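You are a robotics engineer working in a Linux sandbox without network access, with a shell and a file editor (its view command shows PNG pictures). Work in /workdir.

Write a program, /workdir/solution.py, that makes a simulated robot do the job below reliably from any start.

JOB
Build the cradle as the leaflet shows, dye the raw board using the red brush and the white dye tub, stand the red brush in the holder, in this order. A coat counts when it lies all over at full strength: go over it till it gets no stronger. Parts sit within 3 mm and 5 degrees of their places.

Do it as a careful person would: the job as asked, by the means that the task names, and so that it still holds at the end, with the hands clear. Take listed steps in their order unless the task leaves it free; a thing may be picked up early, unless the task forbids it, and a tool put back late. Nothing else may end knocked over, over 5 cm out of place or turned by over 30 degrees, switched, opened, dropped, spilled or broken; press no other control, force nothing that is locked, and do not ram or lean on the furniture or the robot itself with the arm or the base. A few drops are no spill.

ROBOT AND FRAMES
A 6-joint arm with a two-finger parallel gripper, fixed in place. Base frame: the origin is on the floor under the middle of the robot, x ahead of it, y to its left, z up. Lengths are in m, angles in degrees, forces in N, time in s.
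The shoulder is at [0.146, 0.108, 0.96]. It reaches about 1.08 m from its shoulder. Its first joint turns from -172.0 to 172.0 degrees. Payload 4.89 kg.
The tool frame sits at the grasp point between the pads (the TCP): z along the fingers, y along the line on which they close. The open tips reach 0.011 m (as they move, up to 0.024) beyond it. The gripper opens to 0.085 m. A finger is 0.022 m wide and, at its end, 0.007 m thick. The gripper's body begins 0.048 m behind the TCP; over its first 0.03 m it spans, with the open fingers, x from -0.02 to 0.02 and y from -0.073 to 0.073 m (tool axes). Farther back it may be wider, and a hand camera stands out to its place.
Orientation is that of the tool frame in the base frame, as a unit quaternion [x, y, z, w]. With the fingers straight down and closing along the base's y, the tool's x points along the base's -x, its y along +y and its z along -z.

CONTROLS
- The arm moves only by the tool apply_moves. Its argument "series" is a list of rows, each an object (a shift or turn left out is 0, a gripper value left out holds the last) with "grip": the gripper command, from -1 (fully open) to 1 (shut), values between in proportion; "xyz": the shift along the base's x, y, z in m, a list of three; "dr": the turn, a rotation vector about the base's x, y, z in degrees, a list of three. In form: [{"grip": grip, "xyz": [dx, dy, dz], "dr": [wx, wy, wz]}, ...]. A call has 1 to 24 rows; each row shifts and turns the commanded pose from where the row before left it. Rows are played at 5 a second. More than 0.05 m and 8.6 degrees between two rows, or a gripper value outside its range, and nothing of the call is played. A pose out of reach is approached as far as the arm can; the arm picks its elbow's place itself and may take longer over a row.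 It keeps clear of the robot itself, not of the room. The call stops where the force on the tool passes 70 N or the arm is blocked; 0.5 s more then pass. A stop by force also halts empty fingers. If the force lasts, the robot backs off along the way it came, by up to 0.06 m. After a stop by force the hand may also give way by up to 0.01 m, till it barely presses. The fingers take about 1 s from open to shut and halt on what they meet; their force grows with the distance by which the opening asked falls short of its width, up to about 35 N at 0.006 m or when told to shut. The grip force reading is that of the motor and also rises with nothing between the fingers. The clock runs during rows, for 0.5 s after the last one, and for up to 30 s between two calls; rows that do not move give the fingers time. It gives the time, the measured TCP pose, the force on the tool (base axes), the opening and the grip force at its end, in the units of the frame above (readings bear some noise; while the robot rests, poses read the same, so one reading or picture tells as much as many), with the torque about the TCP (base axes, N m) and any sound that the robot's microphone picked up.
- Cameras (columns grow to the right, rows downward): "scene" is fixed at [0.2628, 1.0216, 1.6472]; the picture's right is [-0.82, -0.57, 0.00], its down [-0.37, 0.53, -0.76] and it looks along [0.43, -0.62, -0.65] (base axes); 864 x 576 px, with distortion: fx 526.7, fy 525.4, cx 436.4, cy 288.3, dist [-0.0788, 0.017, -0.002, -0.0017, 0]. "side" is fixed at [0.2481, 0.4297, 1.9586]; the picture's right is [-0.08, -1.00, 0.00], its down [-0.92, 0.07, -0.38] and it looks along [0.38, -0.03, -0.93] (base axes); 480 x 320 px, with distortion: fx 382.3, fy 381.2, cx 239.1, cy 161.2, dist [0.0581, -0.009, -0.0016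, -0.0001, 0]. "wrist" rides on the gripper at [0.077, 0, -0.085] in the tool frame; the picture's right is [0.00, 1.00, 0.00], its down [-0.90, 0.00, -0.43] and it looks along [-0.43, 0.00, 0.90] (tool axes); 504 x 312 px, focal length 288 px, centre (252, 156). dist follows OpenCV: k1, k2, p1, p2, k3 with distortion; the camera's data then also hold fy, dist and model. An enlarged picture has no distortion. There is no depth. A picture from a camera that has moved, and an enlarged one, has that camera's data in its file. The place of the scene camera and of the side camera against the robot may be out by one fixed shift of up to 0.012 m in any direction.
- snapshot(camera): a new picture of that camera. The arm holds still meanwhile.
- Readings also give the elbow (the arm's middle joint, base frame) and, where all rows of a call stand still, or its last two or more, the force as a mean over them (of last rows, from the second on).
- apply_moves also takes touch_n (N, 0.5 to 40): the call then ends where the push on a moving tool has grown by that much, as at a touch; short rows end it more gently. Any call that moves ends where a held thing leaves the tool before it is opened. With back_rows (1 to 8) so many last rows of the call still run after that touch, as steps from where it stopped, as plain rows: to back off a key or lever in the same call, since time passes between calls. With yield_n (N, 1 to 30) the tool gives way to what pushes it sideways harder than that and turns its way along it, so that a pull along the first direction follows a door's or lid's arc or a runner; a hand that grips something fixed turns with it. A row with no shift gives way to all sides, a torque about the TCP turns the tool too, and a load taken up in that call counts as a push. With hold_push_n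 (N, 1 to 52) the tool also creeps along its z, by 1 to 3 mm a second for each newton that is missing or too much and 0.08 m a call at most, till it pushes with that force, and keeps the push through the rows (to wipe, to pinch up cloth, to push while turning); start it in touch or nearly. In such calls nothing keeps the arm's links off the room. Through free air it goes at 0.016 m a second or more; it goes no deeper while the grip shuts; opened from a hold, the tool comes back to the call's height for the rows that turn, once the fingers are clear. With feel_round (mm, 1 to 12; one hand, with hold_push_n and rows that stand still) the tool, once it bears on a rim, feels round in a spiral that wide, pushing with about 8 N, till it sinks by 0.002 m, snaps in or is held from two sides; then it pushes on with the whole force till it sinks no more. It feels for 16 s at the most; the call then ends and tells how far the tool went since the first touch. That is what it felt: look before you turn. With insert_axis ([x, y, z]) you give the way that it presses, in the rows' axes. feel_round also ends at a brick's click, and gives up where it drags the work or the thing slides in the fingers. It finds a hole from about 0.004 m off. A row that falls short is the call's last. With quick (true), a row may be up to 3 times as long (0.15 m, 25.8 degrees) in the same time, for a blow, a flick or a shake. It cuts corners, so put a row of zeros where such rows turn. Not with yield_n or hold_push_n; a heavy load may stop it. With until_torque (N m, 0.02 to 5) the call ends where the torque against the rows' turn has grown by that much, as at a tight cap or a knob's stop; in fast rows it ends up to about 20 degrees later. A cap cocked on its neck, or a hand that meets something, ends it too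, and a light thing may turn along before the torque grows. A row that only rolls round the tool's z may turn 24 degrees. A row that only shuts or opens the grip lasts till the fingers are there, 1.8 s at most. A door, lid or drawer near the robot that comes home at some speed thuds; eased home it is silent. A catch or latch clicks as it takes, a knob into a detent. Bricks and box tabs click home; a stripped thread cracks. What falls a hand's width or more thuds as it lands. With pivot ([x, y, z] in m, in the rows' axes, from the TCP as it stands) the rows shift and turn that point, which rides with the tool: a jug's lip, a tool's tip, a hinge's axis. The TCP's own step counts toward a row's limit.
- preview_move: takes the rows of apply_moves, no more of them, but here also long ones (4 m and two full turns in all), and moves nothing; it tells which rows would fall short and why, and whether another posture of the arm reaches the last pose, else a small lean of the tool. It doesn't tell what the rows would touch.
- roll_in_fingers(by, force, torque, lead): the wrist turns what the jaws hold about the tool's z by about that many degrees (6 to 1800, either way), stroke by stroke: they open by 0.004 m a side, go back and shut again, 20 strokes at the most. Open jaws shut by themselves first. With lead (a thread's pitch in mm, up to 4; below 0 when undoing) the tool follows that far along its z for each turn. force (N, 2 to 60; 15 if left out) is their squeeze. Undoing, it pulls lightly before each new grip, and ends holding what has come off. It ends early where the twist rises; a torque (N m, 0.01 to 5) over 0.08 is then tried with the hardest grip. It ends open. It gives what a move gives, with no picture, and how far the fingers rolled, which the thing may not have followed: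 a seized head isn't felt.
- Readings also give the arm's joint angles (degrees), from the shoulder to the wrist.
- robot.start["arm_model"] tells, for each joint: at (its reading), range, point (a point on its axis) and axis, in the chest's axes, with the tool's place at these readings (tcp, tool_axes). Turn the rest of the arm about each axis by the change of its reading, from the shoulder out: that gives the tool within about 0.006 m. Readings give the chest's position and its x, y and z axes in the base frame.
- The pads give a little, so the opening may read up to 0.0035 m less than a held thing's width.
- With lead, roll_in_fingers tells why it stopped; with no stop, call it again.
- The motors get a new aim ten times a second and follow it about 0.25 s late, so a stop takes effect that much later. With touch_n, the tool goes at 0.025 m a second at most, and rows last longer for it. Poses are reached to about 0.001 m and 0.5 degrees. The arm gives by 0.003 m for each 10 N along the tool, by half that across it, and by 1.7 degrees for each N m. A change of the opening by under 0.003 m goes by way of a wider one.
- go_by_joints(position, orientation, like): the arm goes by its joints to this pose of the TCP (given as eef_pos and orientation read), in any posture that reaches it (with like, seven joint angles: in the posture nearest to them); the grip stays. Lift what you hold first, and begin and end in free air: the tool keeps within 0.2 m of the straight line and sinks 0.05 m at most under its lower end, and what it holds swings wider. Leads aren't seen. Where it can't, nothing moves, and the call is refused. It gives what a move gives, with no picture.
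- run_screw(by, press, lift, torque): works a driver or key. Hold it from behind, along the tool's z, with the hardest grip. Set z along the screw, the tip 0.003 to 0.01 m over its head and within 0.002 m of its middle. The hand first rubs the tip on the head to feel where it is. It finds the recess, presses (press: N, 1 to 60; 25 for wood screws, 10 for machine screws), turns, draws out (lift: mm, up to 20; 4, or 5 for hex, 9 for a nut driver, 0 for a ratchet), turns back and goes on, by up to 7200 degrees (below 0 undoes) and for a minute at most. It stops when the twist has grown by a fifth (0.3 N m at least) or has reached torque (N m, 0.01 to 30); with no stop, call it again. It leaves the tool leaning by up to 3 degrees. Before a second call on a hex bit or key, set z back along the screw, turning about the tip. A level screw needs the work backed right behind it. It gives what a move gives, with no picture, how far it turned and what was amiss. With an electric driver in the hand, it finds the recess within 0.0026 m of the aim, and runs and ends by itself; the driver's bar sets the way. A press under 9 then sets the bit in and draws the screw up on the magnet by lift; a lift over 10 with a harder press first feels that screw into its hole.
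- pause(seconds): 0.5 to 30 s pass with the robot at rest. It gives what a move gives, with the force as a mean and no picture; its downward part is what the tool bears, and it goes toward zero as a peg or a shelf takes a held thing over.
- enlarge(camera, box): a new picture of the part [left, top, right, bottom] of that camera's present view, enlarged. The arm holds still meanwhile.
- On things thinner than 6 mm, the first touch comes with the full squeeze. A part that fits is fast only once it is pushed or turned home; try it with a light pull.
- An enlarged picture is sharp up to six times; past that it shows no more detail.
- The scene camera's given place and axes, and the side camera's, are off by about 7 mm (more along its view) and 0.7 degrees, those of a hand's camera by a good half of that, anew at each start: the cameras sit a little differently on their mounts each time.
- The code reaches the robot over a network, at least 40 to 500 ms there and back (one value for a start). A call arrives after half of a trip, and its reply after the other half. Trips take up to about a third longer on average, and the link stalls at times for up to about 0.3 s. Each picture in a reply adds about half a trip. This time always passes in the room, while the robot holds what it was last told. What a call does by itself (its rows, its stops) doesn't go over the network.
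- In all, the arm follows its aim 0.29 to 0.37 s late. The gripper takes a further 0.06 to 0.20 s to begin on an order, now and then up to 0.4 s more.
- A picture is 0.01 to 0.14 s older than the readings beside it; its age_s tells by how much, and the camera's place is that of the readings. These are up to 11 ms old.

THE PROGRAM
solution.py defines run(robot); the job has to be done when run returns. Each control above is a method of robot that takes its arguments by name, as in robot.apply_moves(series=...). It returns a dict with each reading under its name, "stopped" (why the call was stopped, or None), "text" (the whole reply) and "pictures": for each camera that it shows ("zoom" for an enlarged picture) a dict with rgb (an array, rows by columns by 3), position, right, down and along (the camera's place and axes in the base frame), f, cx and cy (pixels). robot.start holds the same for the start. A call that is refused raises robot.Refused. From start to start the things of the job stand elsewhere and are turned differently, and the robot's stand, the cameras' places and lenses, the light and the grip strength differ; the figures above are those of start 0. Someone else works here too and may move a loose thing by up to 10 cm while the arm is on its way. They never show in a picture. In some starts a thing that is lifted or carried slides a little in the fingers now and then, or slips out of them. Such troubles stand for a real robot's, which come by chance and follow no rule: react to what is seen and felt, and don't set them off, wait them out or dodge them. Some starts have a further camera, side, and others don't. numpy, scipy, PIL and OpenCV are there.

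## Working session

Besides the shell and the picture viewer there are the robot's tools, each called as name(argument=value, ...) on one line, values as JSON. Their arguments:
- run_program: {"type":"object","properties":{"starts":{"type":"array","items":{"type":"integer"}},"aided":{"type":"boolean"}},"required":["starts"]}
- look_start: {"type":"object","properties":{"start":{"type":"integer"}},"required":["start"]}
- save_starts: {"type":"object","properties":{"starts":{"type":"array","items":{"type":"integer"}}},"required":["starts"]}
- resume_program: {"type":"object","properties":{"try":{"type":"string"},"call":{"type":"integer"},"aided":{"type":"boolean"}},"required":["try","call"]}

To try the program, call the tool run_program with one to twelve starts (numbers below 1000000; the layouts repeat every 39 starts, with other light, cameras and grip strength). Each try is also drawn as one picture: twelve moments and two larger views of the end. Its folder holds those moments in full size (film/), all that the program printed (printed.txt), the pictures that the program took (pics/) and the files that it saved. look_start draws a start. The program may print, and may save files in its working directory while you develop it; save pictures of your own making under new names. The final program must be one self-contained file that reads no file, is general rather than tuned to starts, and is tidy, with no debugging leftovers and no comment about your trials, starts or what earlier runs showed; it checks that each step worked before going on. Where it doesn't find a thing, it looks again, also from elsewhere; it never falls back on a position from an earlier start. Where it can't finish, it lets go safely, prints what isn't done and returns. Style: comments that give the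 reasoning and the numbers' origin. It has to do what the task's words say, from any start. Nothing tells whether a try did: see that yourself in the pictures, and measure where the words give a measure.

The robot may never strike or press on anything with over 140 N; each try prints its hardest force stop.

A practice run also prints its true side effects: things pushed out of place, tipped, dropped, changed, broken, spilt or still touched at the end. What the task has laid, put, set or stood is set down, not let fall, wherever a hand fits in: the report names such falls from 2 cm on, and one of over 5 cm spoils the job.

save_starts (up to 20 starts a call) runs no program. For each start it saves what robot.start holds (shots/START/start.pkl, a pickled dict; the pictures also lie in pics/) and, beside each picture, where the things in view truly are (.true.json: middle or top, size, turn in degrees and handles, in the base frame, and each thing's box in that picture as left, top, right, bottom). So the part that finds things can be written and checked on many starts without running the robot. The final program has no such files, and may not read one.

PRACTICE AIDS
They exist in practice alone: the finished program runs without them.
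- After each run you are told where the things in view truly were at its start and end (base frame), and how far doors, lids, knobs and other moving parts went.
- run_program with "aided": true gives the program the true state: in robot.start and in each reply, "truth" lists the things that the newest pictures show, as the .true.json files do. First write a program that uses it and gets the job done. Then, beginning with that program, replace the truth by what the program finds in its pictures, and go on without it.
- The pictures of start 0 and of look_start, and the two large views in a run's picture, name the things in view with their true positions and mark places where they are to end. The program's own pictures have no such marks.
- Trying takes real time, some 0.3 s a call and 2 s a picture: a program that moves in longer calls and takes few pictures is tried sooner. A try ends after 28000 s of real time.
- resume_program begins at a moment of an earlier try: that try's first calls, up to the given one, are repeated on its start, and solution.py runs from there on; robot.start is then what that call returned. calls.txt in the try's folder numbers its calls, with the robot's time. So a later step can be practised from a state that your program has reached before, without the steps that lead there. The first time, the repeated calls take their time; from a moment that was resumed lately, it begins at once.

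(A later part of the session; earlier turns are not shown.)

```bash
cd /workdir; cat dev/src/50_scout.py dev/src/30_arm.py
```

```text
# ---------------------------------------------------------------- keeping track of the things
PARTS = (BEARER, BAR, BOARD)
BENCH_WHITE = (-190, 190), (-1, 0.08), (-0.45, 1)
HALF_TURN = flat((0, 0, 0), 180)
CERTAIN = 1.2  # a search scores edges and tint, each up to 1
# Rows of survey poses (x, z and the y's), high over everything on the bench; the second is a second look.
SWEEPS = ((0.55, 1.25, (-0.2, 0.15, 0.5)), (0.62, 1.22, (0.55, 0.27, -0.03, -0.33)))


class Scout:
    """Moves the hand about and knows where the things are."""

    def __init__(self, robot):
        self.arm = Arm(robot)
        self.eye = Eye(robot, self.arm)
        self.plan = Planner(self.arm, self.eye)
        self.things = self.plan.things
        self.held = self.grasp = None  # the thing in the fingers, and the tool's pose in its frame

    def all_of(self, *shapes):
        return [thing for thing in self.things if thing.shape in shapes]

    def others(self, thing):
        """The boxes of all other things whose places are known."""
        return self.plan.obstacles(thing, *(other for other in self.things if other.unsure))

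    def top_of(self, part):
        """The uppermost of the parts that are stacked on this one, or else itself."""
        above = [other for other in self.all_of(*PARTS) if other is not self.held and not other.unsure
                 and other.centre[2] > part.centre[2] + 0.005 and gaps(part.hull, other.hull).min() < 0.002]
        return self.top_of(above[0]) if above else part

    def moving(self):
        hand = hand_boxes(self.arm.opening)
        return np.concatenate([hand, inv(self.grasp) @ self.held.shape.hull]) if self.held else hand

    def travel(self, end):
        load = (inv(self.grasp) @ self.held.shape.middle)[:3, 3] if self.held else None
        self.arm.follow(self.plan.route(end, self.moving(), self.plan.obstacles(self.held), load))

    def missing(self, thing, frame, views):
        """Whether the views have that pose in plain sight and do not show the thing's tint there."""
        core, likeness = apply(frame, thing.shape.core), []
        for view in views:
            camera = view.camera[:3, 3]
            steep = unit(camera - core)[:, 2] > 0.75  # at a slant the tub's wall hides the dye
            plain = steep & ~blocked(camera, core, self.others(thing))
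            like = self.eye.tinted(thing.shape.tint, [view], core)
            likeness += list(like[plain & np.isfinite(like)])
        return len(likeness) > 0.5 * len(core) and np.mean(likeness) < 0.25

    def look(self):
        """Takes a picture, and notes any loose thing that is not where it should be in it."""
        view = self.eye.look()
        if self.held:
            self.held.frame = self.arm.tool @ inv(self.grasp)
        for thing in self.all_of(TUB, BRUSH, *PARTS):
            if thing is not self.held and thing is self.top_of(thing) and self.missing(thing, thing.frame, [view]):
                thing.unsure = True
        return view

    def look_at(self, target, distance, yaw, tilt=(0, 0)):
        self.travel(self.plan.viewpoint(np.asarray(target), distance, yaw, self.moving(), tilt))
        return self.look()

    def look_round(self, target, distance):
        """Three views from different sides, which together give heights and tilts."""
        return [self.look_at(target, distance, yaw, tilt) for yaw, tilt in ((-45, (28, 0)), (0, (0, -15)), (45, (-28, 0)))]

    def sweep(self, x, z, places):
        views = []
        for y in places:
            end = pose((x, y, z), (0, -15, 0)) @ DOWN
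            self.travel(end) if self.things else self.arm.follow(self.arm.line(self.arm.tool, end) + [end])
            views.append(self.look())
        return views

    def possible(self, shape, frame, covers):
        """Whether a thing can lie at that pose: on something and in nothing, but for the error of measuring."""
        large = covers[np.linalg.norm(covers[:, :3, :3], axis=1).max(1) > 0.01]  # dowels do go into a bearer
        return (gaps(frame @ shape.solid[:1], large).min() > -0.006
                and gaps(frame @ shape.hull, np.concatenate([covers, self.plan.ground])).min() < 0.008)

    def search(self, shape, views, region, rests, give, covers):
        """Looks for a shape in a region (a box), in any yaw and in postures near those given.

        Gives a score and the best pose, or 0 and None.
        Where `give` allows no change of height, the shape stands on the bench.
        """
        eye, found = self.eye, [(0, None)]
        for rest in rests:
            anchor = apply(rest, shape.core.mean(0))
            seeds = apply(region, eye.random.uniform(-1, 1, (60000, 3)))
            if not give[2]:
                seeds[:, 2] = self.plan.bench + anchor[2]
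            seeds = seeds[eye.tinted(shape.tint, views, seeds) > 0.4]
            seeds = seeds[~inside(seeds, swollen(covers, 0.002))]
            if not len(seeds):
                continue
            count = 10000
            lean = eye.random.standard_t(2, (count, 3)).clip(-8, 8) * give[3:] * (1.5, 1.5, 0)
            frames = (flat(seeds[eye.random.integers(len(seeds), size=count)], eye.random.uniform(0, 360, count))
                      @ pose(turn=lean) @ pose(-anchor) @ rest)
            for frame in eye.climb(shape, views, frames, give)[:6]:
                for reach in (6, 3):
                    frame, borne = eye.fit(shape, frame, views, give, covers, reach)
                frame, extra = self.orient(shape, frame, views, covers)
                match = eye.match(shape, views, frame)
                if borne > shape.enough and match > 0.25 and (shape is PLATE or self.possible(shape, frame, covers)):
                    found.append((borne + match + extra, frame))
        return max(found, key=lambda item: item[0])

    def orient(self, shape, frame, views, covers):
        """Turns a nail bar so that its row of four nails is where the model has it; says how plainly they show."""
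        if shape is not BAR:
            return frame, 0
        shown = [self.eye.nails_shown(frame @ turn, views, covers) for turn in (np.eye(4), HALF_TURN)]
        return frame @ HALF_TURN if shown[1] > shown[0] else frame, 2 * max(shown)

    def strip(self, back=90, height=1):
        """The part of the bench that is worked on, from its front edge to so many mm behind the plate's middle."""
        return self.plan.origin @ boxes((-750, 650, -back, self.plan.front / MM, 0, height))[0]

    def lay_out(self, plate, views):
        """Goes by the plate from here on, and finds how far the bench's white top reaches in front of it."""
        self.plan.lay_out(plate.frame)
        depths = np.arange(0.1, 0.4, 0.005)
        lines = apply(plate.frame, [(u, v, 0) for v in depths for u in np.arange(-0.5, 0.5, 0.01)])
        white = np.nan_to_num(self.eye.tinted(BENCH_WHITE, views, lines)).reshape(len(depths), -1).mean(1)
        self.plan.front = depths[white > 0.6 * white.max()].max()

    def discover(self, shape, views, region, rest, give):
        """Finds one more thing of that shape, with a second sweep from elsewhere if need be."""
        for again in (False, True):
            if again:
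                views += self.sweep(*SWEEPS[1])
            _, frame = self.search(shape, views, region, [rest], give, self.others(None))
            if frame is not None and (shape is not TUB or self.is_white(frame, views)):
                self.things.append(Thing(shape, frame))
                return self.things[-1]
        raise Trouble(f"did not find the {shape.name}")

    def is_white(self, tub, views):
        """Whether a vessel's rim is about as light as the bench, unlike that of the dark pot."""
        rim = apply(tub, circle(0.042, 0.056, 24))
        lightness = np.concatenate([sample(view.colour, view.project(rim))[:, 2] for view in views])
        return np.nanmedian(lightness) - self.eye.white[2] > -0.7

    def survey(self):
        """Finds everything, and on the way the camera's true place on the hand."""
        views = self.sweep(*SWEEPS[0])
        self.eye.balance(views)
        plate = self.discover(PLATE, views, boxes((400, 1100, -500, 900, 720, 900))[0], np.eye(4), FLOATING)
        if plate.frame[0, 1] > 0:
            plate.frame = plate.frame @ HALF_TURN
        self.lay_out(plate, views)
        # What stands tall has to be known before the hand comes lower.
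        self.discover(LEAFLET, views, self.strip(), PROPPED, SLIDING)
        holder = self.discover(HOLDER, views, self.strip(), np.eye(4), SLIDING)
        brush = Thing(BRUSH, holder.frame @ IN_HOLDER)
        self.things.append(brush)
        # Seen from opposite sides and at a slant, the plate shows every error in the camera's given place.
        close = [self.look_at(plate.place, 0.32, yaw, tilt) for yaw, tilt in (
            (90, (25, 0)), (90, (0, 0)), (0, (0, -20)), (-90, (0, 0)), (-90, (-25, 0)))]
        # The bench's height is not yet known well enough to tell what it hides.
        before, covers = self.plan.bench, np.concatenate([thing.hull for thing in self.all_of(LEAFLET, HOLDER)])
        for reach in (10, 10, 3):
            plate.frame, borne = self.eye.fit(PLATE, plate.frame, views + close, FLOATING, covers, reach, calibrate=True)
        if borne < 0.65:  # with only two of the plate's sides matched it comes to 0.55
            raise Trouble("could not calibrate the camera on the plate")
        self.lay_out(plate, views)
        for thing in self.all_of(LEAFLET, HOLDER):
            thing.frame = raised(thing.frame, self.plan.bench - before)
            thing.frame = self.eye.fit(thing.shape, thing.frame, views + close, SLIDING, self.others(thing), 6)[0]
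        brush.frame, brush.unsure = holder.frame @ IN_HOLDER, False
        for shape in (TUB, BOARD, BEARER, BEARER, BAR, BAR):
            self.discover(shape, views, self.strip(), np.eye(4), SLIDING)

    def sighted(self, thing, views, give):
        """The pose at which the views show a thing near its last place, or None."""
        shape, covers = thing.shape, self.others(thing)
        frame, borne = self.eye.track(shape, thing.frame, views, give, covers, 6, roam=give, slide=0.1)
        there = borne > shape.enough and self.possible(shape, frame, covers) and not self.missing(thing, frame, views)
        return frame if there else None

    def confirm(self, thing, views, give):
        """Gives a thing's pose in the views; where they do not show it, it has to be searched for."""
        core = apply(thing.frame, thing.shape.core)
        if np.isfinite(self.eye.tinted(thing.shape.tint, views, core)).mean() < 0.2:
            return thing.frame  # too little of it is in the pictures to tell
        frame = self.sighted(thing, views, give)
        thing.unsure = frame is None
        if thing.unsure:
            raise Trouble(f"the {thing.shape.name} is not where it was")
        return frame

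    def locate(self, thing, views, give=SLIDING):
        thing.frame = self.confirm(thing, views, give)

    def hunt(self, thing, views, region):
        """Searches a region for a loose thing, lying in any way that it can."""
        shape, covers = thing.shape, self.others(thing)
        if shape not in (BRUSH, *PARTS):
            return self.search(shape, views, region, [np.eye(4)], SLIDING, covers)
        rests = [about_length(shape, 90 * k) for k in range({BOARD: 1, BRUSH: 2}.get(shape, 4))]
        score, frame = self.search(shape, views, region, rests + [ON_TIP] * (shape is BRUSH), TUMBLING, covers)
        if frame is None:
            return 0, None
        if shape is BEARER:
            frame = self.which_face(frame, views, covers)
        level = resting(shape, squared(frame), self.plan.bench)  # what lies nearly flat on the bench lies quite flat
        if abs(apply(level @ shape.hull, CORNERS) - apply(frame @ shape.hull, CORNERS)).max() < 0.003:
            frame = self.eye.fit(shape, level, views, SLIDING, covers, 2)[0]
        return score, frame

    def which_face(self, frame, views, covers):
        """A bearer is nearly square: of the ways it can lie along a line, takes that with most edges borne out."""
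        upright, ways = np.degrees(np.arctan2(-frame[2, 1], frame[2, 2])), []
        for roll in (0, *(upright + np.arange(0, 360, 90))):
            turned = frame @ about_length(BEARER, roll)
            for reach in (6, 3):
                turned = self.eye.fit(BEARER, turned, views, TUMBLING, covers, reach)[0]
            # An edge that does not show counts against it, and those of the notches count four times.
            whole, notches = ((self.eye.borne_out(shape, turned, views, covers) - 0.6).sum() for shape in (BEARER, NOTCHES))
            ways.append((whole + 3 * notches, turned))
        return max(ways, key=lambda way: way[0])[1]

    def find_again(self, thing):
        """Searches for a thing that was moved or has fallen: first around its last place, then everywhere."""
        shape, found = thing.shape, []
        for sweep in (None, *SWEEPS):
            centre = np.append(thing.centre[:2], self.plan.bench + 0.03)
            if sweep:
                views, region = self.sweep(*sweep), self.strip(back=220, height=150)
            else:
                views, region = self.look_round(centre, 0.32), pose(centre) @ boxes((-200, 200, -200, 200, -30, 130))[0]
            score, frame = self.hunt(thing, views, region)
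            if frame is not None and (sweep or np.linalg.norm(frame[:2, 3] - centre[:2]) > 0.1):
                views = self.look_round(apply(frame, shape.middle[:3, 3]), 0.28)  # it was too far off to measure well
                score, frame = self.hunt(thing, views, swollen(frame @ shape.hull, 0.03)[0])
            if frame is None and not sweep:  # the search by colour misses what is half hidden
                score, frame = 1, self.sighted(thing, views, 0.4 * TUMBLING if shape is BRUSH else SLIDING)
            if frame is not None:
                found.append((score, frame))
                if score > CERTAIN:
                    break
        if not found:
            raise Trouble(f"did not find the {shape.name} again")
        thing.frame, thing.unsure = max(found, key=lambda item: item[0])[1], False
# ---------------------------------------------------------------- the arm
DOWN = pose(turn=(0, 180, 0))  # fingers down, closing along y, camera on the robot's side
WIDE_OPEN = 0.085
ROW_SHIFT, ROW_TURN = 0.04, 7.5  # per row, under the limits of 0.05 m and 8.6 degrees


def fingertip(opening):
    """How far the tips reach past the TCP: they swing on links 57 mm long, from 11 to 24 mm."""
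    link = 0.05715
    return 0.024 - link + np.sqrt(link ** 2 - (opening / 2 - 0.0055) ** 2)


def hand_boxes(opening):
    """The hand's outline in the tool frame, from the figures given and from pictures of it."""
    half, tip = opening / 2 / MM, fingertip(opening) / MM
    spans = [(-20, 20, -45, 45, -100, -48), (-40, 40, -40, 40, -300, -78),  # palm, body and wrist
             (-57, 99, -15, 15, -135, -82)]  # camera, its strut and the plug opposite
    # Each finger hangs on a slanting link, 16 mm thick, from its heel up to the knuckle.
    heel, knuckle = np.array([half + 25, tip - 51]), np.array([57 + 0.17 * half, -63 - 0.55 * half])
    slant = np.degrees(np.arctan2(knuckle[0] - heel[0], heel[1] - knuckle[1]))
    length = np.linalg.norm(knuckle - heel)
    side = np.concatenate([
        boxes((-11, 11, half, half + 8, tip - 11, tip), (-11, 11, half, half + 14, tip - 42, tip - 11),
              (-19, 19, half, half + 22, -50, tip - 42), (-15, 15, 0, knuckle[0] + 6, -100, knuckle[1])),
        pose((0, *heel * MM), (slant, 0, 0)) @ boxes((-15, 15, -8, 8, -length - 6, 6))])
    return np.concatenate([boxes(*spans), side, flat((0, 0, 0), 180) @ side])


class Arm:
    """Moves the tool through poses.

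    The tool drifts a few millimetres off its commanded pose as it travels, but its reading is true.
    So every move starts from the reading, and fine work goes in short steps that each correct the last.
    """

    def __init__(self, robot):
        self.robot = robot
        self.reading = robot.start
        self.last = self.tool  # where the latest call began
        self.holding = 0  # the width of what is held
        model = robot.start["arm_model"]
        point, axis = np.array(model["point"]), np.array(model["axis"])

        def link(a, b):
            return np.linalg.norm(np.cross(point[b] - point[a], axis[1]))

        self.shoulder = point[0] + robot.start["chest position"]
        self.length = link(1, 3) + link(3, 4)
        self.side_offset = (point[5] - point[0]) @ axis[1]
        self.wrist_offset = (point[5] - point[6]) @ axis[5]
        self.hand_length = (model["tcp"] - point[5]) @ axis[6]
        self.roll_limit = model["range"][6][1]

    @property
    def tool(self):
        turn = Rotation.from_quat(self.reading["orientation"]).as_rotvec(degrees=True)
        return pose(self.reading["eef_pos"], turn)

    @property
    def opening(self):
        return self.reading["gripper_width"]

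    @property
    def force(self):
        """The force on the tool; the mean over a call's still rows has half the noise of one reading."""
        return np.array(self.reading.get("mean force", self.reading["ft_force"]))

    def posture(self, tools):
        """Shoulder heading, forearm end and wrist roll for tool poses, in closed form."""
        centre = tools[:, :3, 3] - self.hand_length * tools[:, :3, 2] - self.shoulder
        distance = np.hypot(centre[:, 0], centre[:, 1])
        heading = (np.arctan2(centre[:, 1], centre[:, 0])
                   - np.arcsin(np.minimum(self.side_offset / distance, 1)))
        left = np.column_stack([-np.sin(heading), np.cos(heading), 0 * heading])
        outward = unit(np.cross(tools[:, :3, 2], left))
        forearm_end = centre - self.wrist_offset * outward - self.side_offset * left
        roll = np.arctan2((outward * tools[:, :3, 1]).sum(1), -(outward * tools[:, :3, 0]).sum(1))
        return np.degrees(heading), forearm_end, np.degrees(roll)

    def spare_reach(self, tools):
        """How much farther the arm could stretch at each pose; below 0 it does not get there."""
        _, forearm_end, roll = self.posture(np.reshape(tools, (-1, 4, 4)))
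        spare = self.length - np.linalg.norm(forearm_end, axis=1)
        return np.where(abs(roll) < self.roll_limit - 4, spare, -1.0)

    def line(self, start, end, step=ROW_SHIFT):
        """Poses on a straight line, a row apart, turning the way that the last joint allows."""
        ends = np.array([start, end])
        heading, _, roll = self.posture(ends)
        # The turn is split into a yaw and a lean, so that what is held level stays level.
        # The yaw is unwrapped by the joint's angle.
        spin = Rotation.from_matrix((ends @ DOWN)[:, :3, :3])
        quat = spin.as_quat()
        yaw = np.degrees(2 * np.arctan2(quat[:, 2], quat[:, 3]))
        yaw = heading - roll + wrap(yaw - heading + roll)
        lean = (Rotation.from_euler("z", -yaw[:, None], degrees=True) * spin).as_rotvec(degrees=True)
        angle = abs(yaw[1] - yaw[0]) + np.linalg.norm(lean[1] - lean[0])
        shift = end[:3, 3] - start[:3, 3]
        rows = int(np.ceil(max(np.linalg.norm(shift) / step, angle / ROW_TURN, 1)))
        s = np.arange(1, rows + 1)[:, None] / rows
        return list(flat(start[:3, 3] + s * shift, yaw[0] + s[:, 0] * (yaw[1] - yaw[0]))
                    @ pose(turn=lean[0] + s * (lean[1] - lean[0])) @ DOWN)

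    def play(self, rows, **options):
        """Plays rows; returns whether they ended at a touch that was asked for."""
        self.last = self.tool
        self.reading = self.robot.apply_moves(series=rows, **options)
        stop = self.reading["stopped"] or ""
        touched = "as much as was asked" in stop
        if stop and not touched:
            self.reading = self.robot.pause(seconds=1)  # lets the fingers close up if they are empty
        if self.opening < self.holding - 0.006:
            self.holding = 0
            raise Lost("it slipped out of the fingers")
        if stop and not touched:
            raise Trouble(f"the arm was stopped: {stop}")
        return touched

    def follow(self, path, **options):
        """Runs through the poses; returns whether that ended at a touch."""
        while len(path):
            stretch = [self.tool] + self.line(self.tool, path[0], 0.048) + list(path[1:])
            stretch, path = stretch[:23], stretch[23:]
            rows = [{"xyz": (b[:3, 3] - a[:3, 3]).tolist(), "dr": turn_of(b @ inv(a)).tolist()}
                    for a, b in zip(stretch, stretch[1:])]
            if self.play(rows + [{}, {}], **options):  # the still rows let it come to rest
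                return True
        return False

    def straight(self, end, step=ROW_SHIFT, **options):
        return self.follow(self.line(self.tool, end, step), **options)

    def settle(self, target, within=0.0007):
        """Corrects the pose till it is that close to the target; each move jitters by 0.4 mm."""
        for _ in range(4):
            off = target @ inv(self.tool)
            if abs(target - self.tool)[:3, 3].max() < within and np.linalg.norm(turn_of(off)) < 0.25:
                break
            self.straight(target)

    def creep(self, target, step, touch):
        """Goes to the target in corrected steps; returns whether it touched something on the way."""
        return any(self.straight(waypoint, touch_n=touch) for waypoint in self.line(self.tool, target, step))

    def grip(self, opening):
        """Sets the fingers to that opening; 0 shuts them with the full force."""
        self.holding = 0
        self.play([{"grip": float(np.clip(1 - 2 * opening / WIDE_OPEN, -1, 1))}])
```

```bash
cd /workdir; cat dev/src/35_eye.py dev/src/20_shapes.py
```

```text
# ---------------------------------------------------------------- seeing
# How far a fit may move a thing: shifts (m) and turns (degrees) about its middle, along the base's axes.
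SLIDING = np.array([0.010, 0.010, 0, 0, 0, 5])
FLOATING = np.array([0.010, 0.010, 0.010, 0, 0, 5])
TUMBLING = np.array([0.010, 0.010, 0.010, 5, 5, 5])
MOUNT_ERROR = np.array([0.003, 0.003, 0.006, 0.4, 0.4, 0.4])  # as the robot's data sheet gives it
CORNERS = np.array(list(itertools.product((-1, 1), repeat=3)))


def colours(rgb):
    """log(R / G), log(G / B) and log lightness: a colour cast only shifts them."""
    logs = np.log(cv2.GaussianBlur(rgb.astype(np.float32), (0, 0), 0.8) + 4)
    return np.dstack([logs[..., 0] - logs[..., 1], logs[..., 1] - logs[..., 2], logs.mean(2)])


def sample(image, pixels):
    """The image's values at those (column, row) places; NaN outside it."""
    flat_pixels = pixels.reshape(-1, 2).astype(np.float32)
    padded = np.resize(flat_pixels, (len(flat_pixels) // 1000 + 1, 1000, 2))  # remap wants short rows
    values = cv2.remap(image, padded, None, cv2.INTER_LINEAR, borderValue=(np.nan,) * 4)
    return values.reshape(-1, *image.shape[2:])[:len(flat_pixels)].reshape(pixels.shape[:-1] + image.shape[2:])


def camera_of(picture):
    axes = Rotation.from_matrix(np.column_stack([picture["right"], picture["down"], picture["along"]]))
    return pose(picture["position"], axes.as_rotvec(degrees=True))


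class View:
    """A picture from the hand's camera, with the fingers blanked out."""

    def __init__(self, eye, picture, opening):
        self.eye, self.rgb = eye, picture["rgb"]
        self.given = camera_of(picture)
        self.focal = picture["f"]
        self.centre = np.array([picture["cx"], picture["cy"]]) - 0.5
        fingers = np.zeros(self.rgb.shape[:2], np.uint8)
        for corners in apply(inv(eye.mount) @ hand_boxes(opening)[3:], CORNERS):
            if corners[:, 2].min() > 0.005:
                cv2.fillConvexPoly(fingers, cv2.convexHull(self.pixels(corners).astype(np.int32)), 1)
        self.blank = np.where(cv2.dilate(fingers, np.ones((7, 7))), np.nan, 0).astype(np.float32)
        self.colour = colours(self.rgb) + self.blank[..., None]
        # For edges: lightness and two colour differences, weighted to show wood against a grey as clearly.
        mix = np.array([[1, 1, 1], [6, -6, 0], [0, 6, -6]], np.float32) / 3
        self.signal = cv2.GaussianBlur(self.rgb.astype(np.float32), (0, 0), 0.6) @ mix.T + self.blank[..., None]
        self.maps = {}

    @property
    def camera(self):
        return self.given @ self.eye.correction

    def pixels(self, seen):
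        return self.focal * seen[..., :2] / np.maximum(seen[..., 2:], 1e-3) + self.centre

    def project(self, points):
        return self.pixels(apply(inv(self.camera), points))

    def likeness(self, tint):
        """For each pixel, from 0 to 1, how well it fits a tint."""
        if tint not in self.maps:
            red, yellow, lightness = np.moveaxis(self.colour - self.eye.white, 2, 0)
            values = np.degrees(np.arctan2(yellow, red)), np.hypot(red, yellow), lightness
            self.maps[tint] = np.prod([np.clip(0.5 + np.minimum(value - low, high - value) / soft, 0, 1)
                                       for value, (low, high), soft in zip(values, tint, (6, 0.05, 0.3))], axis=0)
        return self.maps[tint]

    def outline(self, shape, frame, covers):
        """The edge points in sight, in the shape's frame; their tangents; and which have the background beside them."""
        eye = apply(inv(frame), self.camera[:3, 3])
        point, one, other, widths = shape.edges.transpose(1, 0, 2)
        tangent, sight = np.cross(one, other), unit(eye - point)
        facing = np.column_stack([(one * sight).sum(1), (other * sight).sum(1)])
        rim = facing.min(1) < 0
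        # The two edges of a face that shows as a sliver, only a pixel or two wide, run into each other.
        shows = facing * widths[:, :2].clip(0.012, 0.06) * self.focal / np.linalg.norm(eye - point, axis=1)[:, None]
        keep = np.where(rim, shows.max(1) > 1.2, shows.min(1) > 2.4) & (abs((tangent * sight).sum(1)) < 0.995)
        outward = unit(np.cross(tangent, sight))
        outward *= np.sign((outward * (one + other)).sum(1))[:, None]
        outward[~rim] = unit(one + other)[~rim]
        screens = np.concatenate([shape.solid, inv(frame) @ swollen(covers, 0.0015)])
        keep[keep] = ~blocked(eye, (point + 3e-4 * (one + other))[keep], screens)
        return (point + FILLET * (outward - one - other))[keep], tangent[keep], outward[keep], rim[keep]

    def find_edges(self, shape, frame, covers, reach):
        """Searches across each edge point, `reach` pixels either way, for the strongest step in the picture.

        Gives the points, their normals in the picture, the steps' places along these, and their strengths.
        """
        point, tangent, outward, rim = self.outline(shape, frame, covers)
        at = self.project(apply(frame, point))
        along = unit(self.project(apply(frame, point + MM * tangent)) - at)
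        normal = along[:, ::-1] * (1, -1)
        normal *= np.sign(((self.project(apply(frame, point + MM * outward)) - at) * normal).sum(1))[:, None]
        offsets = np.arange(-reach - 1.5, reach + 1.6, 0.5)
        across = at[:, None] + offsets[:, None] * normal[:, None]
        profile = np.mean([sample(self.signal, across + s * along[:, None]) for s in (-1, 0, 1)], axis=0)
        step = np.linalg.norm(profile[:, 2:] - profile[:, :-2], axis=2) / (profile[:, :, :1].mean(1) + 20)
        peak = (step[:, 1:-1] >= step[:, :-2]) & (step[:, 1:-1] > step[:, 2:])
        # At a rim the thing's tint should end; elsewhere any step counts, the nearer the better.
        like = np.nan_to_num(sample(self.likeness(shape.tint), across))
        ends = np.clip(like[:, :-4] - like[:, 4:], 0, 1) * rim[:, None]
        merit = np.sqrt(step[:, 1:-1]) * peak * (1 + 2 * ends) * np.exp(-0.5 * (offsets[2:-2] / (reach + 0.5)) ** 2)
        seen = np.nonzero(np.isfinite(step).all(1))[0]
        best = merit[seen].argmax(1)
        before, top, after = (step[seen, best + k] for k in range(3))
        shift = offsets[best + 2] + 0.25 * np.clip((after - before) / (2 * top - before - after + 1e-9), -1, 1)
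        strength = np.clip(top / 0.05, 0, 1) ** 2 * peak[seen, best]  # grain and noise make steps of about 0.01
        return point[seen], normal[seen], (at[seen] * normal[seen]).sum(1) + shift, strength


class Eye:
    """Finds things in views: roughly by their tint, then finely by their edges."""

    def __init__(self, robot, arm):
        self.robot, self.arm = robot, arm
        self.given_mount = inv(arm.tool) @ camera_of(robot.start["pictures"]["wrist"])
        self.correction = np.eye(4)
        self.white = np.zeros(3, np.float32)
        self.random = np.random.default_rng(0)

    @property
    def mount(self):
        return self.given_mount @ self.correction

    def look(self):
        return View(self, self.robot.snapshot(camera="wrist")["pictures"]["wrist"], self.arm.opening)

    def balance(self, views):
        """Takes the bench, the largest light and nearly grey area, for white."""
        colour = np.concatenate([view.colour.reshape(-1, 3) for view in views])
        grey = colour[np.hypot(colour[:, 0], colour[:, 1]) < 0.22]
        self.white = np.median(grey[grey[:, 2] > np.percentile(grey[:, 2], 60)], axis=0)
        for view in views:
            view.maps.clear()

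    def tinted(self, tint, views, points):
        """From 0 to 1, how well all views that see a point agree that it has the tint; NaN if none sees it."""
        logs = np.log(0.1 + 0.9 * np.array([sample(view.likeness(tint), view.project(points)) for view in views]))
        count = np.isfinite(logs).sum(0)
        return np.where(count, (np.exp(np.nansum(logs, axis=0) / np.maximum(count, 1)) - 0.1) / 0.9, np.nan)

    def match(self, shape, views, frames):
        """Near 1 for poses with the tint inside the outline and not around it."""
        core, shell = (self.tinted(shape.tint, views, apply(frames, probes)) for probes in (shape.core, shape.shell))
        return np.nan_to_num(core, nan=0.3).mean(-1) - 0.7 * np.nan_to_num(shell, nan=0.3).mean(-1)

    @staticmethod
    def nudged(shape, frame, change, pivot=None):
        """The pose shifted along and turned about the pivot's axes; by default the base's, at its middle."""
        if pivot is None:
            pivot = pose(apply(frame, shape.core.mean(0)))
        return pivot @ pose(change[..., :3], change[..., 3:]) @ inv(pivot) @ frame

    def climb(self, shape, views, frames, give, pivot=None):
        """Lets the best-matching of the poses climb, each by itself; gives those that end apart, best first."""
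        score = np.concatenate([self.match(shape, views, part) for part in np.array_split(frames, 10)])
        frames = frames[np.argsort(-score)]
        # Of nearly equal poses only the best goes on, so that one look-alike cannot crowd out the thing.
        cells = np.round(np.column_stack([frames[:, :3, 3] / (3 * give[:3].max()), 2 * frames[:, :3, 0]]))
        frames = frames[np.sort(np.unique(cells, axis=0, return_index=True)[1])[:40]]
        for scale in np.geomspace(1.2, 0.1, 12):
            change = self.random.normal(size=(len(frames), 16, 6)) * give * scale
            change[:, 0] = 0
            tries = np.array([self.nudged(shape, frame, steps, pivot) for frame, steps in zip(frames, change)])
            score = self.match(shape, views, tries)
            frames, score = tries[range(len(frames)), score.argmax(1)], score.max(1)
        distinct = []
        for frame in frames[np.argsort(-score)]:
            if all(np.linalg.norm(frame[:3, 3] - other[:3, 3]) > 0.008 for other in distinct):
                distinct.append(frame)
        return distinct

    def fit(self, shape, frame, views, give, covers, reach=4, pivot=None, calibrate=False):
        """Fits the shape's edges to the views; gives the pose and the share of edges that the views bear out.

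        With `calibrate` the camera's place on the hand is fitted along with it.
        """
        scale = np.concatenate([give, MOUNT_ERROR * calibrate])
        free = np.nonzero(scale)[0]
        before = self.correction

        def placed(x):
            self.correction = before @ pose((x * scale)[6:9], (x * scale)[9:])
            return self.nudged(shape, frame, (x * scale)[:6], pivot)

        def misses(x):
            moved = placed(x)
            return np.concatenate([(view.project(apply(moved, point)) * normal).sum(1) - found
                                   for view, (point, normal, found, _) in zip(views, edges)])

        x = np.zeros(12)
        for pixels in (reach, reach, max(reach / 2, 2), 2, 1.5):
            edges = [view.find_edges(shape, placed(x), covers, pixels) for view in views]
            strength = np.concatenate([edge[3] for edge in edges])
            if len(strength) < 12:
                return placed(0 * x), 0.0
            miss = misses(x)
            slopes = np.column_stack([(misses(x + 0.01 * np.eye(12)[k]) - miss) / 0.01 for k in free])
            step = np.zeros(len(free))
            for tolerance in pixels * np.array([1, 0.5, 0.33, 0.33]):
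                # Neighbouring points err alike, so each counts as if it were good to only a pixel.
                weighted = slopes.T * strength / (1 + ((miss + slopes @ step) / tolerance) ** 2)
                step = -np.linalg.solve(weighted @ slopes + np.eye(len(free)), weighted @ miss + x[free])
            x[free] += step
        borne = self.borne_out(shape, placed(x), views, covers)
        return placed(x), float(borne.sum() / max(len(borne), 12))

    @staticmethod
    def borne_out(shape, frame, views, covers):
        """For each edge point in sight, from 0 to 1, how well it shows within 0.8 pixels or, close up, 0.5 mm."""
        borne = []
        for view in views:
            point, normal, found, strength = view.find_edges(shape, frame, covers, 1.5)
            point = apply(frame, point)
            slack = np.maximum(0.8, 0.0005 * view.focal / np.linalg.norm(point - view.camera[:3, 3], axis=1))
            borne.append(strength * np.exp(-0.5 * (((view.project(point) * normal).sum(1) - found) / slack) ** 2))
        return np.concatenate(borne)

    def track(self, shape, frame, views, give, covers, reach, roam, slide, pivot=None):
        """A fit that also tries poses farther off than the edges lead, unless it is plainly right.

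        These are some multiples of `roam` away or, as long edges fit all along their line, slid by up to `slide`.
        """
        fits = [max((self.fit(shape, frame, views, give, covers, pixels, pivot) for pixels in (reach, reach / 3)),
                    key=lambda fit: fit[1])]
        if fits[0][1] > 0.74:
            return fits[0]
        shown = self.borne_out(shape, fits[0][0], views, covers).sum()
        near = self.nudged(shape, frame, 2 * roam * self.random.standard_t(3, (3000, 6)).clip(-6, 6), pivot)
        slid = fits[0][0] @ pose(np.outer(np.linspace(-slide, slide, 200), (1, 0, 0)))
        for starts in (near, slid):
            for start in self.climb(shape, views, starts, roam, pivot)[:4]:
                moved, borne = self.fit(shape, start, views, give, covers, reach, pivot)
                # To count it has to be clearly better, and not just have its missing edges out of sight.
                if self.borne_out(shape, moved, views, covers).sum() > shown + 4:
                    fits.append((moved, borne - 0.1))
        return max(fits, key=lambda fit: fit[1])

    def nails_shown(self, frame, views, covers):
        """How much darker than their surroundings the places are where a bar at this pose has its nails."""
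        dark = []
        for view in views:
            points = apply(frame, NAILS)
            points = points[~blocked(view.camera[:3, 3], points, np.concatenate([frame @ BAR.solid, covers]))]
            thin = cv2.morphologyEx(colours(view.rgb)[..., 2], cv2.MORPH_BLACKHAT, np.ones((7, 7)))
            dark += list(sample(thin + view.blank, view.project(points)))
        return np.nansum(dark) / len(NAILS) / len(views)


# ---------------------------------------------------------------- the things
# Sizes were measured in calibrated pictures. A tint gives the ranges of hue (degrees), saturation and
# lightness of a material against the bench's white (see View); shading hardly changes the hue.
PLATE_BROWN = (33, 52), (0.11, 0.23), (-1.5, -0.35)
BEARER_PINK = (41, 53), (0.18, 0.6), (-2.0, 0.4)
BOARD_YELLOW = (55, 72), (0.17, 0.75), (-1.3, 0.4)  # raw or dyed
BAR_OLIVE = (53, 70), (0.21, 0.48), (-1.9, -0.12)
PRINT_BROWN = (35, 70), (0.10, 0.55), (-2.5, -0.5)
RED = (-12, 22), (0.3, 3.0), (-4.0, -0.2)
FILLET = 0.001  # all edges are rounded by about this radius


def inside(points, solid):
    return (abs(apply(inv(solid), points)) < 1).all(2).any(0)


def edges_of(solid, spacing):
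    """Points on the outer edges of a union of boxes, with the normals and the widths of the two faces at each."""
    found = []
    for box, along, a, b in itertools.product(solid, range(3), (-1, 1), (-1, 1)):
        half, first, second = (box[:3, (along + k) % 3] for k in range(3))
        step = spacing if np.linalg.norm(half) > 0.03 else spacing / 2  # short edges are worth more
        count = max(int(2 * np.linalg.norm(half) / step), 1)
        for s in (np.arange(count) + 0.5) * 2 / count - 1:
            found.append([box[:3, 3] + s * half + a * first + b * second, unit(a * first), unit(b * second),
                          2 * np.linalg.norm([second, first, half], axis=1)])
    point, one, other, _ = np.transpose(found, (1, 0, 2))
    seam = inside(point + 1e-4 * (one - other), solid) | inside(point + 1e-4 * (other - one), solid)
    return np.array(found)[~seam]


def circle(radius, height, count):
    angle = np.arange(count) * 2 * np.pi / count
    return np.column_stack([radius * np.cos(angle), radius * np.sin(angle), np.full(count, height)])


class Shape:
    """A kind of thing: origin in the middle of its foot, x along it, z up; spans in mm."""

    def __init__(self, name, tint, spans, extras=(), tinted=slice(None), spacing=0.005):
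        self.name, self.tint = name, tint
        self.enough = 0.5  # the share of its edges that pictures must bear out; a true fit has about 0.8
        self.solid = boxes(*spans)
        self.hull = boxes(*spans, *extras)  # with pins and nails, which are too thin to outline
        self.edges = edges_of(self.solid, spacing)
        reach = abs(self.solid[:, :3, :3]).sum(2) + abs(self.solid[:, :3, 3])
        self.size = reach.max(0) * (2, 2, 1)
        self.middle = pose((0, 0, self.size[2] / 2))
        # The search by colour probes just inside and just outside the edges of what bears the tint.
        probes = edges_of(self.solid[tinted], spacing)
        probes = probes[np.random.default_rng(0).permutation(len(probes))[:60]]
        outward = (probes[:, 1] + probes[:, 2]) * np.minimum(self.solid[0].diagonal()[:3], 0.003)
        self.core, self.shell = probes[:, 0] - outward, probes[:, 0] + 1.3 * outward
        self.core[::4] = (self.core[::4] + self.solid[tinted][:, :3, 3].mean(0)) / 2


def mirrored(*spans):
    return [(side * x0, side * x1, *rest) for x0, x1, *rest in spans for side in (-1, 1)]


PLATE = Shape("plate", PLATE_BROWN, [(-130, 130, -72, 72, 0, 8)],
              mirrored((56, 64, 38, 46, 8, 23), (56, 64, -46, -38, 8, 23)))
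PLATE.hull = PLATE.hull[1:]  # its dowels alone: the planner counts the plate itself to the bench
BEARER = Shape("bearer", BEARER_PINK, [(-125, 125, -11.9, 11.9, 0, 15), (-79, 79, -11.9, 11.9, 15, 22.8)]
               + mirrored((110.7, 125, -11.9, 11.9, 15, 22.8)))
NOTCHES = copy.copy(BEARER)  # only they tell which face a bearer lies on
NOTCHES.edges = BEARER.edges[abs(abs(BEARER.edges[:, 0, 0]) - 0.095) < 0.017]
BAR = Shape("nail bar", BAR_OLIVE, [(-68, 68, -14.9, 14.9, 5, 18), (-29, 29, -14.9, 14.9, 0, 5)]
            + mirrored((55, 68, -14.9, 14.9, 0, 5)), [(-38, 38, -7, 7, 18, 36)])
NAILS = MM * np.array([(x, 6 if x % 24 == 0 else -6, z) for x in range(-36, 37, 12) for z in (23, 27, 31)])
BOARD = Shape("board", BOARD_YELLOW, [(-111.8, 111.8, -27.9, 27.9, 0, 15.8)])
HOLDER = Shape("holder", BAR_OLIVE, mirrored((16.5, 30, -21, 21, 0, 61))
               + [(-16.5, 16.5, 8.5, 21, 0, 61), (-16.5, 16.5, -21, -8.5, 0, 61)])

# The brush lies flat in its own frame: handle, ferrule, bristles. The handle's outline is then widened to its profile.
BRUSH = Shape("red brush", RED, [(-16, 82.5, -5, 5, 0.2, 11.8), (-44, -16, -13.5, 13.5, 0.2, 11.8), (-82.5, -44, -13, 13, 1.2, 10.8)],
              [(-16, 0, -12, 12, 0, 12), (0, 82.5, -7.5, 7.5, 0, 12)], tinted=slice(1))
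for _points in (BRUSH.edges[:, 0], BRUSH.core, BRUSH.shell):
    _points[:, 1] *= np.interp(_points[:, 0] / MM, (-15.9, -5, 10, 54, 82.5), (12, 12, 5.7, 7.7, 5.2), left=5) / 5
BRUSH.enough = 0.38  # it is rounder than its model
TIP = (-0.0825, 0, 0.006)
ON_TIP = pose(turn=(0, -90, 0)) @ pose(np.negative(TIP))  # the brush upright on its bristles
IN_HOLDER = flat((0, 0, 0.004), 90) @ ON_TIP

# The tub is round: it shows as a disc of dye, 40 mm in radius and 38 mm high, inside a white rim of 44 mm.
TUB = Shape("white dye tub", RED, [(-28, 28, -28, 28, 0, 38)])
TUB.hull = np.concatenate([TUB.solid, flat((0, 0, 0), np.arange(0, 360, 45)) @ boxes((40, 44, -18, 18, 0, 56))])
TUB.edges = np.concatenate([
    np.stack([circle(radius, 0.056, 48), circle(0, 1, 48), circle(side, 0, 48), np.full((48, 3), 0.012)], axis=1)
    for radius, side in ((0.044, 1), (0.040, -1))])
TUB.core = np.concatenate([circle(0.030, 0.050, 24), circle(0.012, 0.050, 8)])
TUB.shell = circle(0.046, 0.056, 24)
TUB.enough = 0.33  # the rim's outer edge hardly shows against the white bench

# The leaflet is known by its dark view "from above"; its frame lies in the sheet, which leans back on a stand.
LEAFLET = Shape("leaflet", PRINT_BROWN, [(75, 197, 35, 102, -0.2, 0), (-211, 211, 0, 306, -1, -0.5)],
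                [(-211, 211, 0, 306, -60, 0)], tinted=slice(1))
PROPPED = pose(turn=(75, 0, 0))


class Thing:
    def __init__(self, shape, frame):
        self.shape, self.frame = shape, frame
        self.unsure = False  # it may no longer be where it was last seen

    @property
    def place(self):
        return self.frame[:3, 3]

    @property
    def centre(self):
        return apply(self.frame, self.shape.middle[:3, 3])

    @property
    def hull(self):
        return self.frame @ self.shape.hull
```

```bash
cd /workdir; awk '/DROP red brush \[-209/{f=1} f' runs/025_start23/printed.txt | cut -c1-200 | head -40; echo ------; awk '/t=1014/{f=1} f' runs/025_start9/printed.txt | cut -c1-200 | head -50; cat dev/lg.py
```

```text
DROP red brush [-209.   35.  163.] t 996.8
Setback: it slipped out of the fingers
find_again red brush [0.876 0.139 0.966] # 75
   found q0.49 [0.872 0.039 0.853] red brush err [ 0.3 -1.  -2.6] tilt 63/63
take red brush t=1046.0 cost 1.8 roll -15 w 0.012 at [50. -1.  6.] z [ 0.28  0.86 -0.42]
   sight #81/1 q0.59 red brush err [ 0.2 -1.1 -2.6] tilt 63/63
   sight #82/1 q0.76 red brush err [ 0.8 -0.3 -2.6] tilt 63/63
   hold #83 q0.48 moved [ 0.7 -2.3  4.4] [-2.4  1.3  1.5] red brush err [ 1.9 89.2 80.5] tilt 64/110
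Setback: could not make out how the red brush sits in the fingers
   hold #85 q0.38 moved [ 4.6 -0.8  0.3] [-0.  -0.2  1.4] red brush err [ 32.1 149.9 154.4] tilt 1/90
   pressed left 10.7 off [0.7 0.8] F [-0.16  0.55  6.34]
   seat True left 10.7 F [-0.16  0.55  6.34]
   sight #88/3 q0.23 red brush NONE red brush err [ 33.3 150.8  90.9] tilt 0/90
Setback: the red brush is not where it was
find_again red brush [ 0.928 -0.021  0.897] # 89
   sight #94/3 q0.59 red brush err [ 34.4 147.3  88.1] tilt 1/90
   found q0.59 [ 0.894 -0.167  0.8  ] red brush err [-0.9 -1.4 -0.3] tilt 90/90
find_again white dye tub [0.87  0.079 0.8  ] # 101
   sight #103/3 q0.16 white dye tub NONE white dye tub err [-53.5 183.9 -14.3] tilt 0/87
Setback: did not find the white dye tub again
find_again white dye tub [0.87  0.079 0.8  ] # 111
   sight #113/3 q0.14 white dye tub NONE white dye tub err [-53.5 183.9 -14.3] tilt 0/87
Setback: did not find the white dye tub again
find_again white dye tub [0.87  0.079 0.8  ] # 121
   sight #123/3 q0.16 white dye tub NONE white dye tub err [-53.5 183.9 -14.3] tilt 0/87
Setback: did not find the white dye tub again
find_again white dye tub [0.87  0.079 0.8  ] # 131
   sight #133/3 q0.15 white dye tub NONE white dye tub err [-53.5 183.9 -14.3] tilt 0/87
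Setback: did not find the white dye tub again
Traceback (most recent call last):
  File "solution.py", line 1695, in run
    try: _run(robot)
         ~~~~^^^^^^^
  File "solution.py", line 1631, in run
    undone = job.work()
  File "solution.py", line 1602, in work
    if self.step():
       ~~~~~~~~~^^
  File "solution.py", line 1666, in wrapped
    b=before(self,*a,**k) if before else None; r=f(self,*a,**k)
------
take red brush t=1014.0 cost 0.9 roll 0 w 0.012 at [57. 17.  6.] z [ 0.51  0.02 -0.86]
   sight #78/1 q0.83 red brush err [ 0.8  0.4 -1.1] tilt 4/4
   sight #79/1 q0.84 red brush err [ 1.6  0.4 -1.1] tilt 4/4
   hold #80 q0.86 moved [ 1.3  0.5 -1. ] [-0.  -0.1 -0.6] red brush err [0.9 0.4 0.1] tilt 4/4
DROP red brush [ -0.  31. 174.] t 1059.6
Setback: it slipped out of the fingers
find_again red brush [0.776 0.177 0.974] # 81
   found q0.35 [0.69  0.267 0.826] red brush err [ 1.1 -0.1 -0.3] tilt 104/104
take red brush t=1114.3 cost 1.5 roll 0 w 0.012 at [55. 20.  6.] z [ 0.73 -0.47 -0.5 ]
   sight #87/1 q0.74 red brush err [ 0.9 -0.1 -0.3] tilt 104/104
   sight #88/1 q0.68 red brush err [ 0.3  0.2 -0.3] tilt 104/104
   hold #89 q0.82 moved [ 0.5 -0.2  0.4] [-0.  -0.4  0.3] red brush err [ 0.3  1.1 -0.8] tilt 104/104
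Setback: it slipped out of the fingers
find_again red brush [0.689 0.241 0.939] # 90
   found q0.58 [0.808 0.043 0.83 ] red brush err [   4.3 -264.4  823.8] tilt 6/90
take red brush t=1300.0 cost 0.5 roll 0 w 0.012 at [59. 12.  6.] z [-0.3  -0.06 -0.95]
   sight #109/1 q0.30 red brush NONE red brush err [   4.3 -264.4  823.8] tilt 6/90
Setback: the red brush is not where it was
find_again red brush [0.808 0.043 0.83 ] # 110
   sight #112/3 q0.31 red brush NONE red brush err [   4.3 -264.4  823.8] tilt 6/90
Setback: did not find the red brush again
find_again red brush [0.808 0.043 0.83 ] # 126
   sight #128/3 q0.32 red brush NONE red brush err [   4.3 -264.4  823.8] tilt 6/90
   found q0.49 [0.863 0.057 0.842] red brush err [  63.6 -252.7  837.9] tilt 24/90
Traceback (most recent call last):
  File "solution.py", line 1695, in run
    try: _run(robot)
         ~~~~^^^^^^^
  File "solution.py", line 1631, in run
    undone = job.work()
  File "solution.py", line 1602, in work
    if self.step():
       ~~~~~~~~~^^
  File "solution.py", line 1666, in wrapped
    b=before(self,*a,**k) if before else None; r=f(self,*a,**k)
      ~~~~~~^^^^^^^^^^^^^
  File "solution.py", line 1677, in _limit
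    if s.arm.reading['clock']>LIMIT[0]: raise RuntimeError('dev time limit')
                                        ^^^^^^^^^^^^^^^^^^^^^^^^^^^^^^^^^^^^
RuntimeError: dev time limit

cpu 476 clock 1542.7 pictures 139
                                                                                                                                                                                                        
import pickle,cv2,numpy as np,sys
def load(run): return pickle.load(open(f'runs/{run}/log.pkl','rb'))
def img(e): return cv2.imdecode(e['pic']['png'],1)
def sheet(items,cols=3,w=504):
    ims=[]
    for lab,im in items:
        im=cv2.resize(im,(w,int(w*0.62)),interpolation=cv2.INTER_AREA if im.shape[1]>w else cv2.INTER_CUBIC); cv2.putText(im,lab,(4,15),0,0.5,(0,255,255),1); ims.append(im)
    while len(ims)%cols: ims.append(ims[0]*0)
    cv2.imwrite('dev/s.png',np.vstack([np.hstack(ims[i:i+cols]) for i in range(0,len(ims),cols)]))
if __name__=='__main__':
    L=load(sys.argv[1])
    if len(sys.argv)==2: print(' '.join(f"{i}:{e['tag']}({e['reading']['gripper_width']*1000:.0f})" for i,e in enumerate(L)))
    else:
        idx=[int(a) for a in sys.argv[4:]]; sheet([(f"{i} {L[i]['tag']}",img(L[i])) for i in idx],int(sys.argv[2]),int(sys.argv[3]))
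```

```bash
cd /workdir; python3 dev/lg.py 025_start23 3 504 78 81 82 83 84 85; cp dev/s.png dev/s1.png; python3 dev/lg.py 025_start9 3 504 87 88 89 90 91 92
```

```text
(no output)
```

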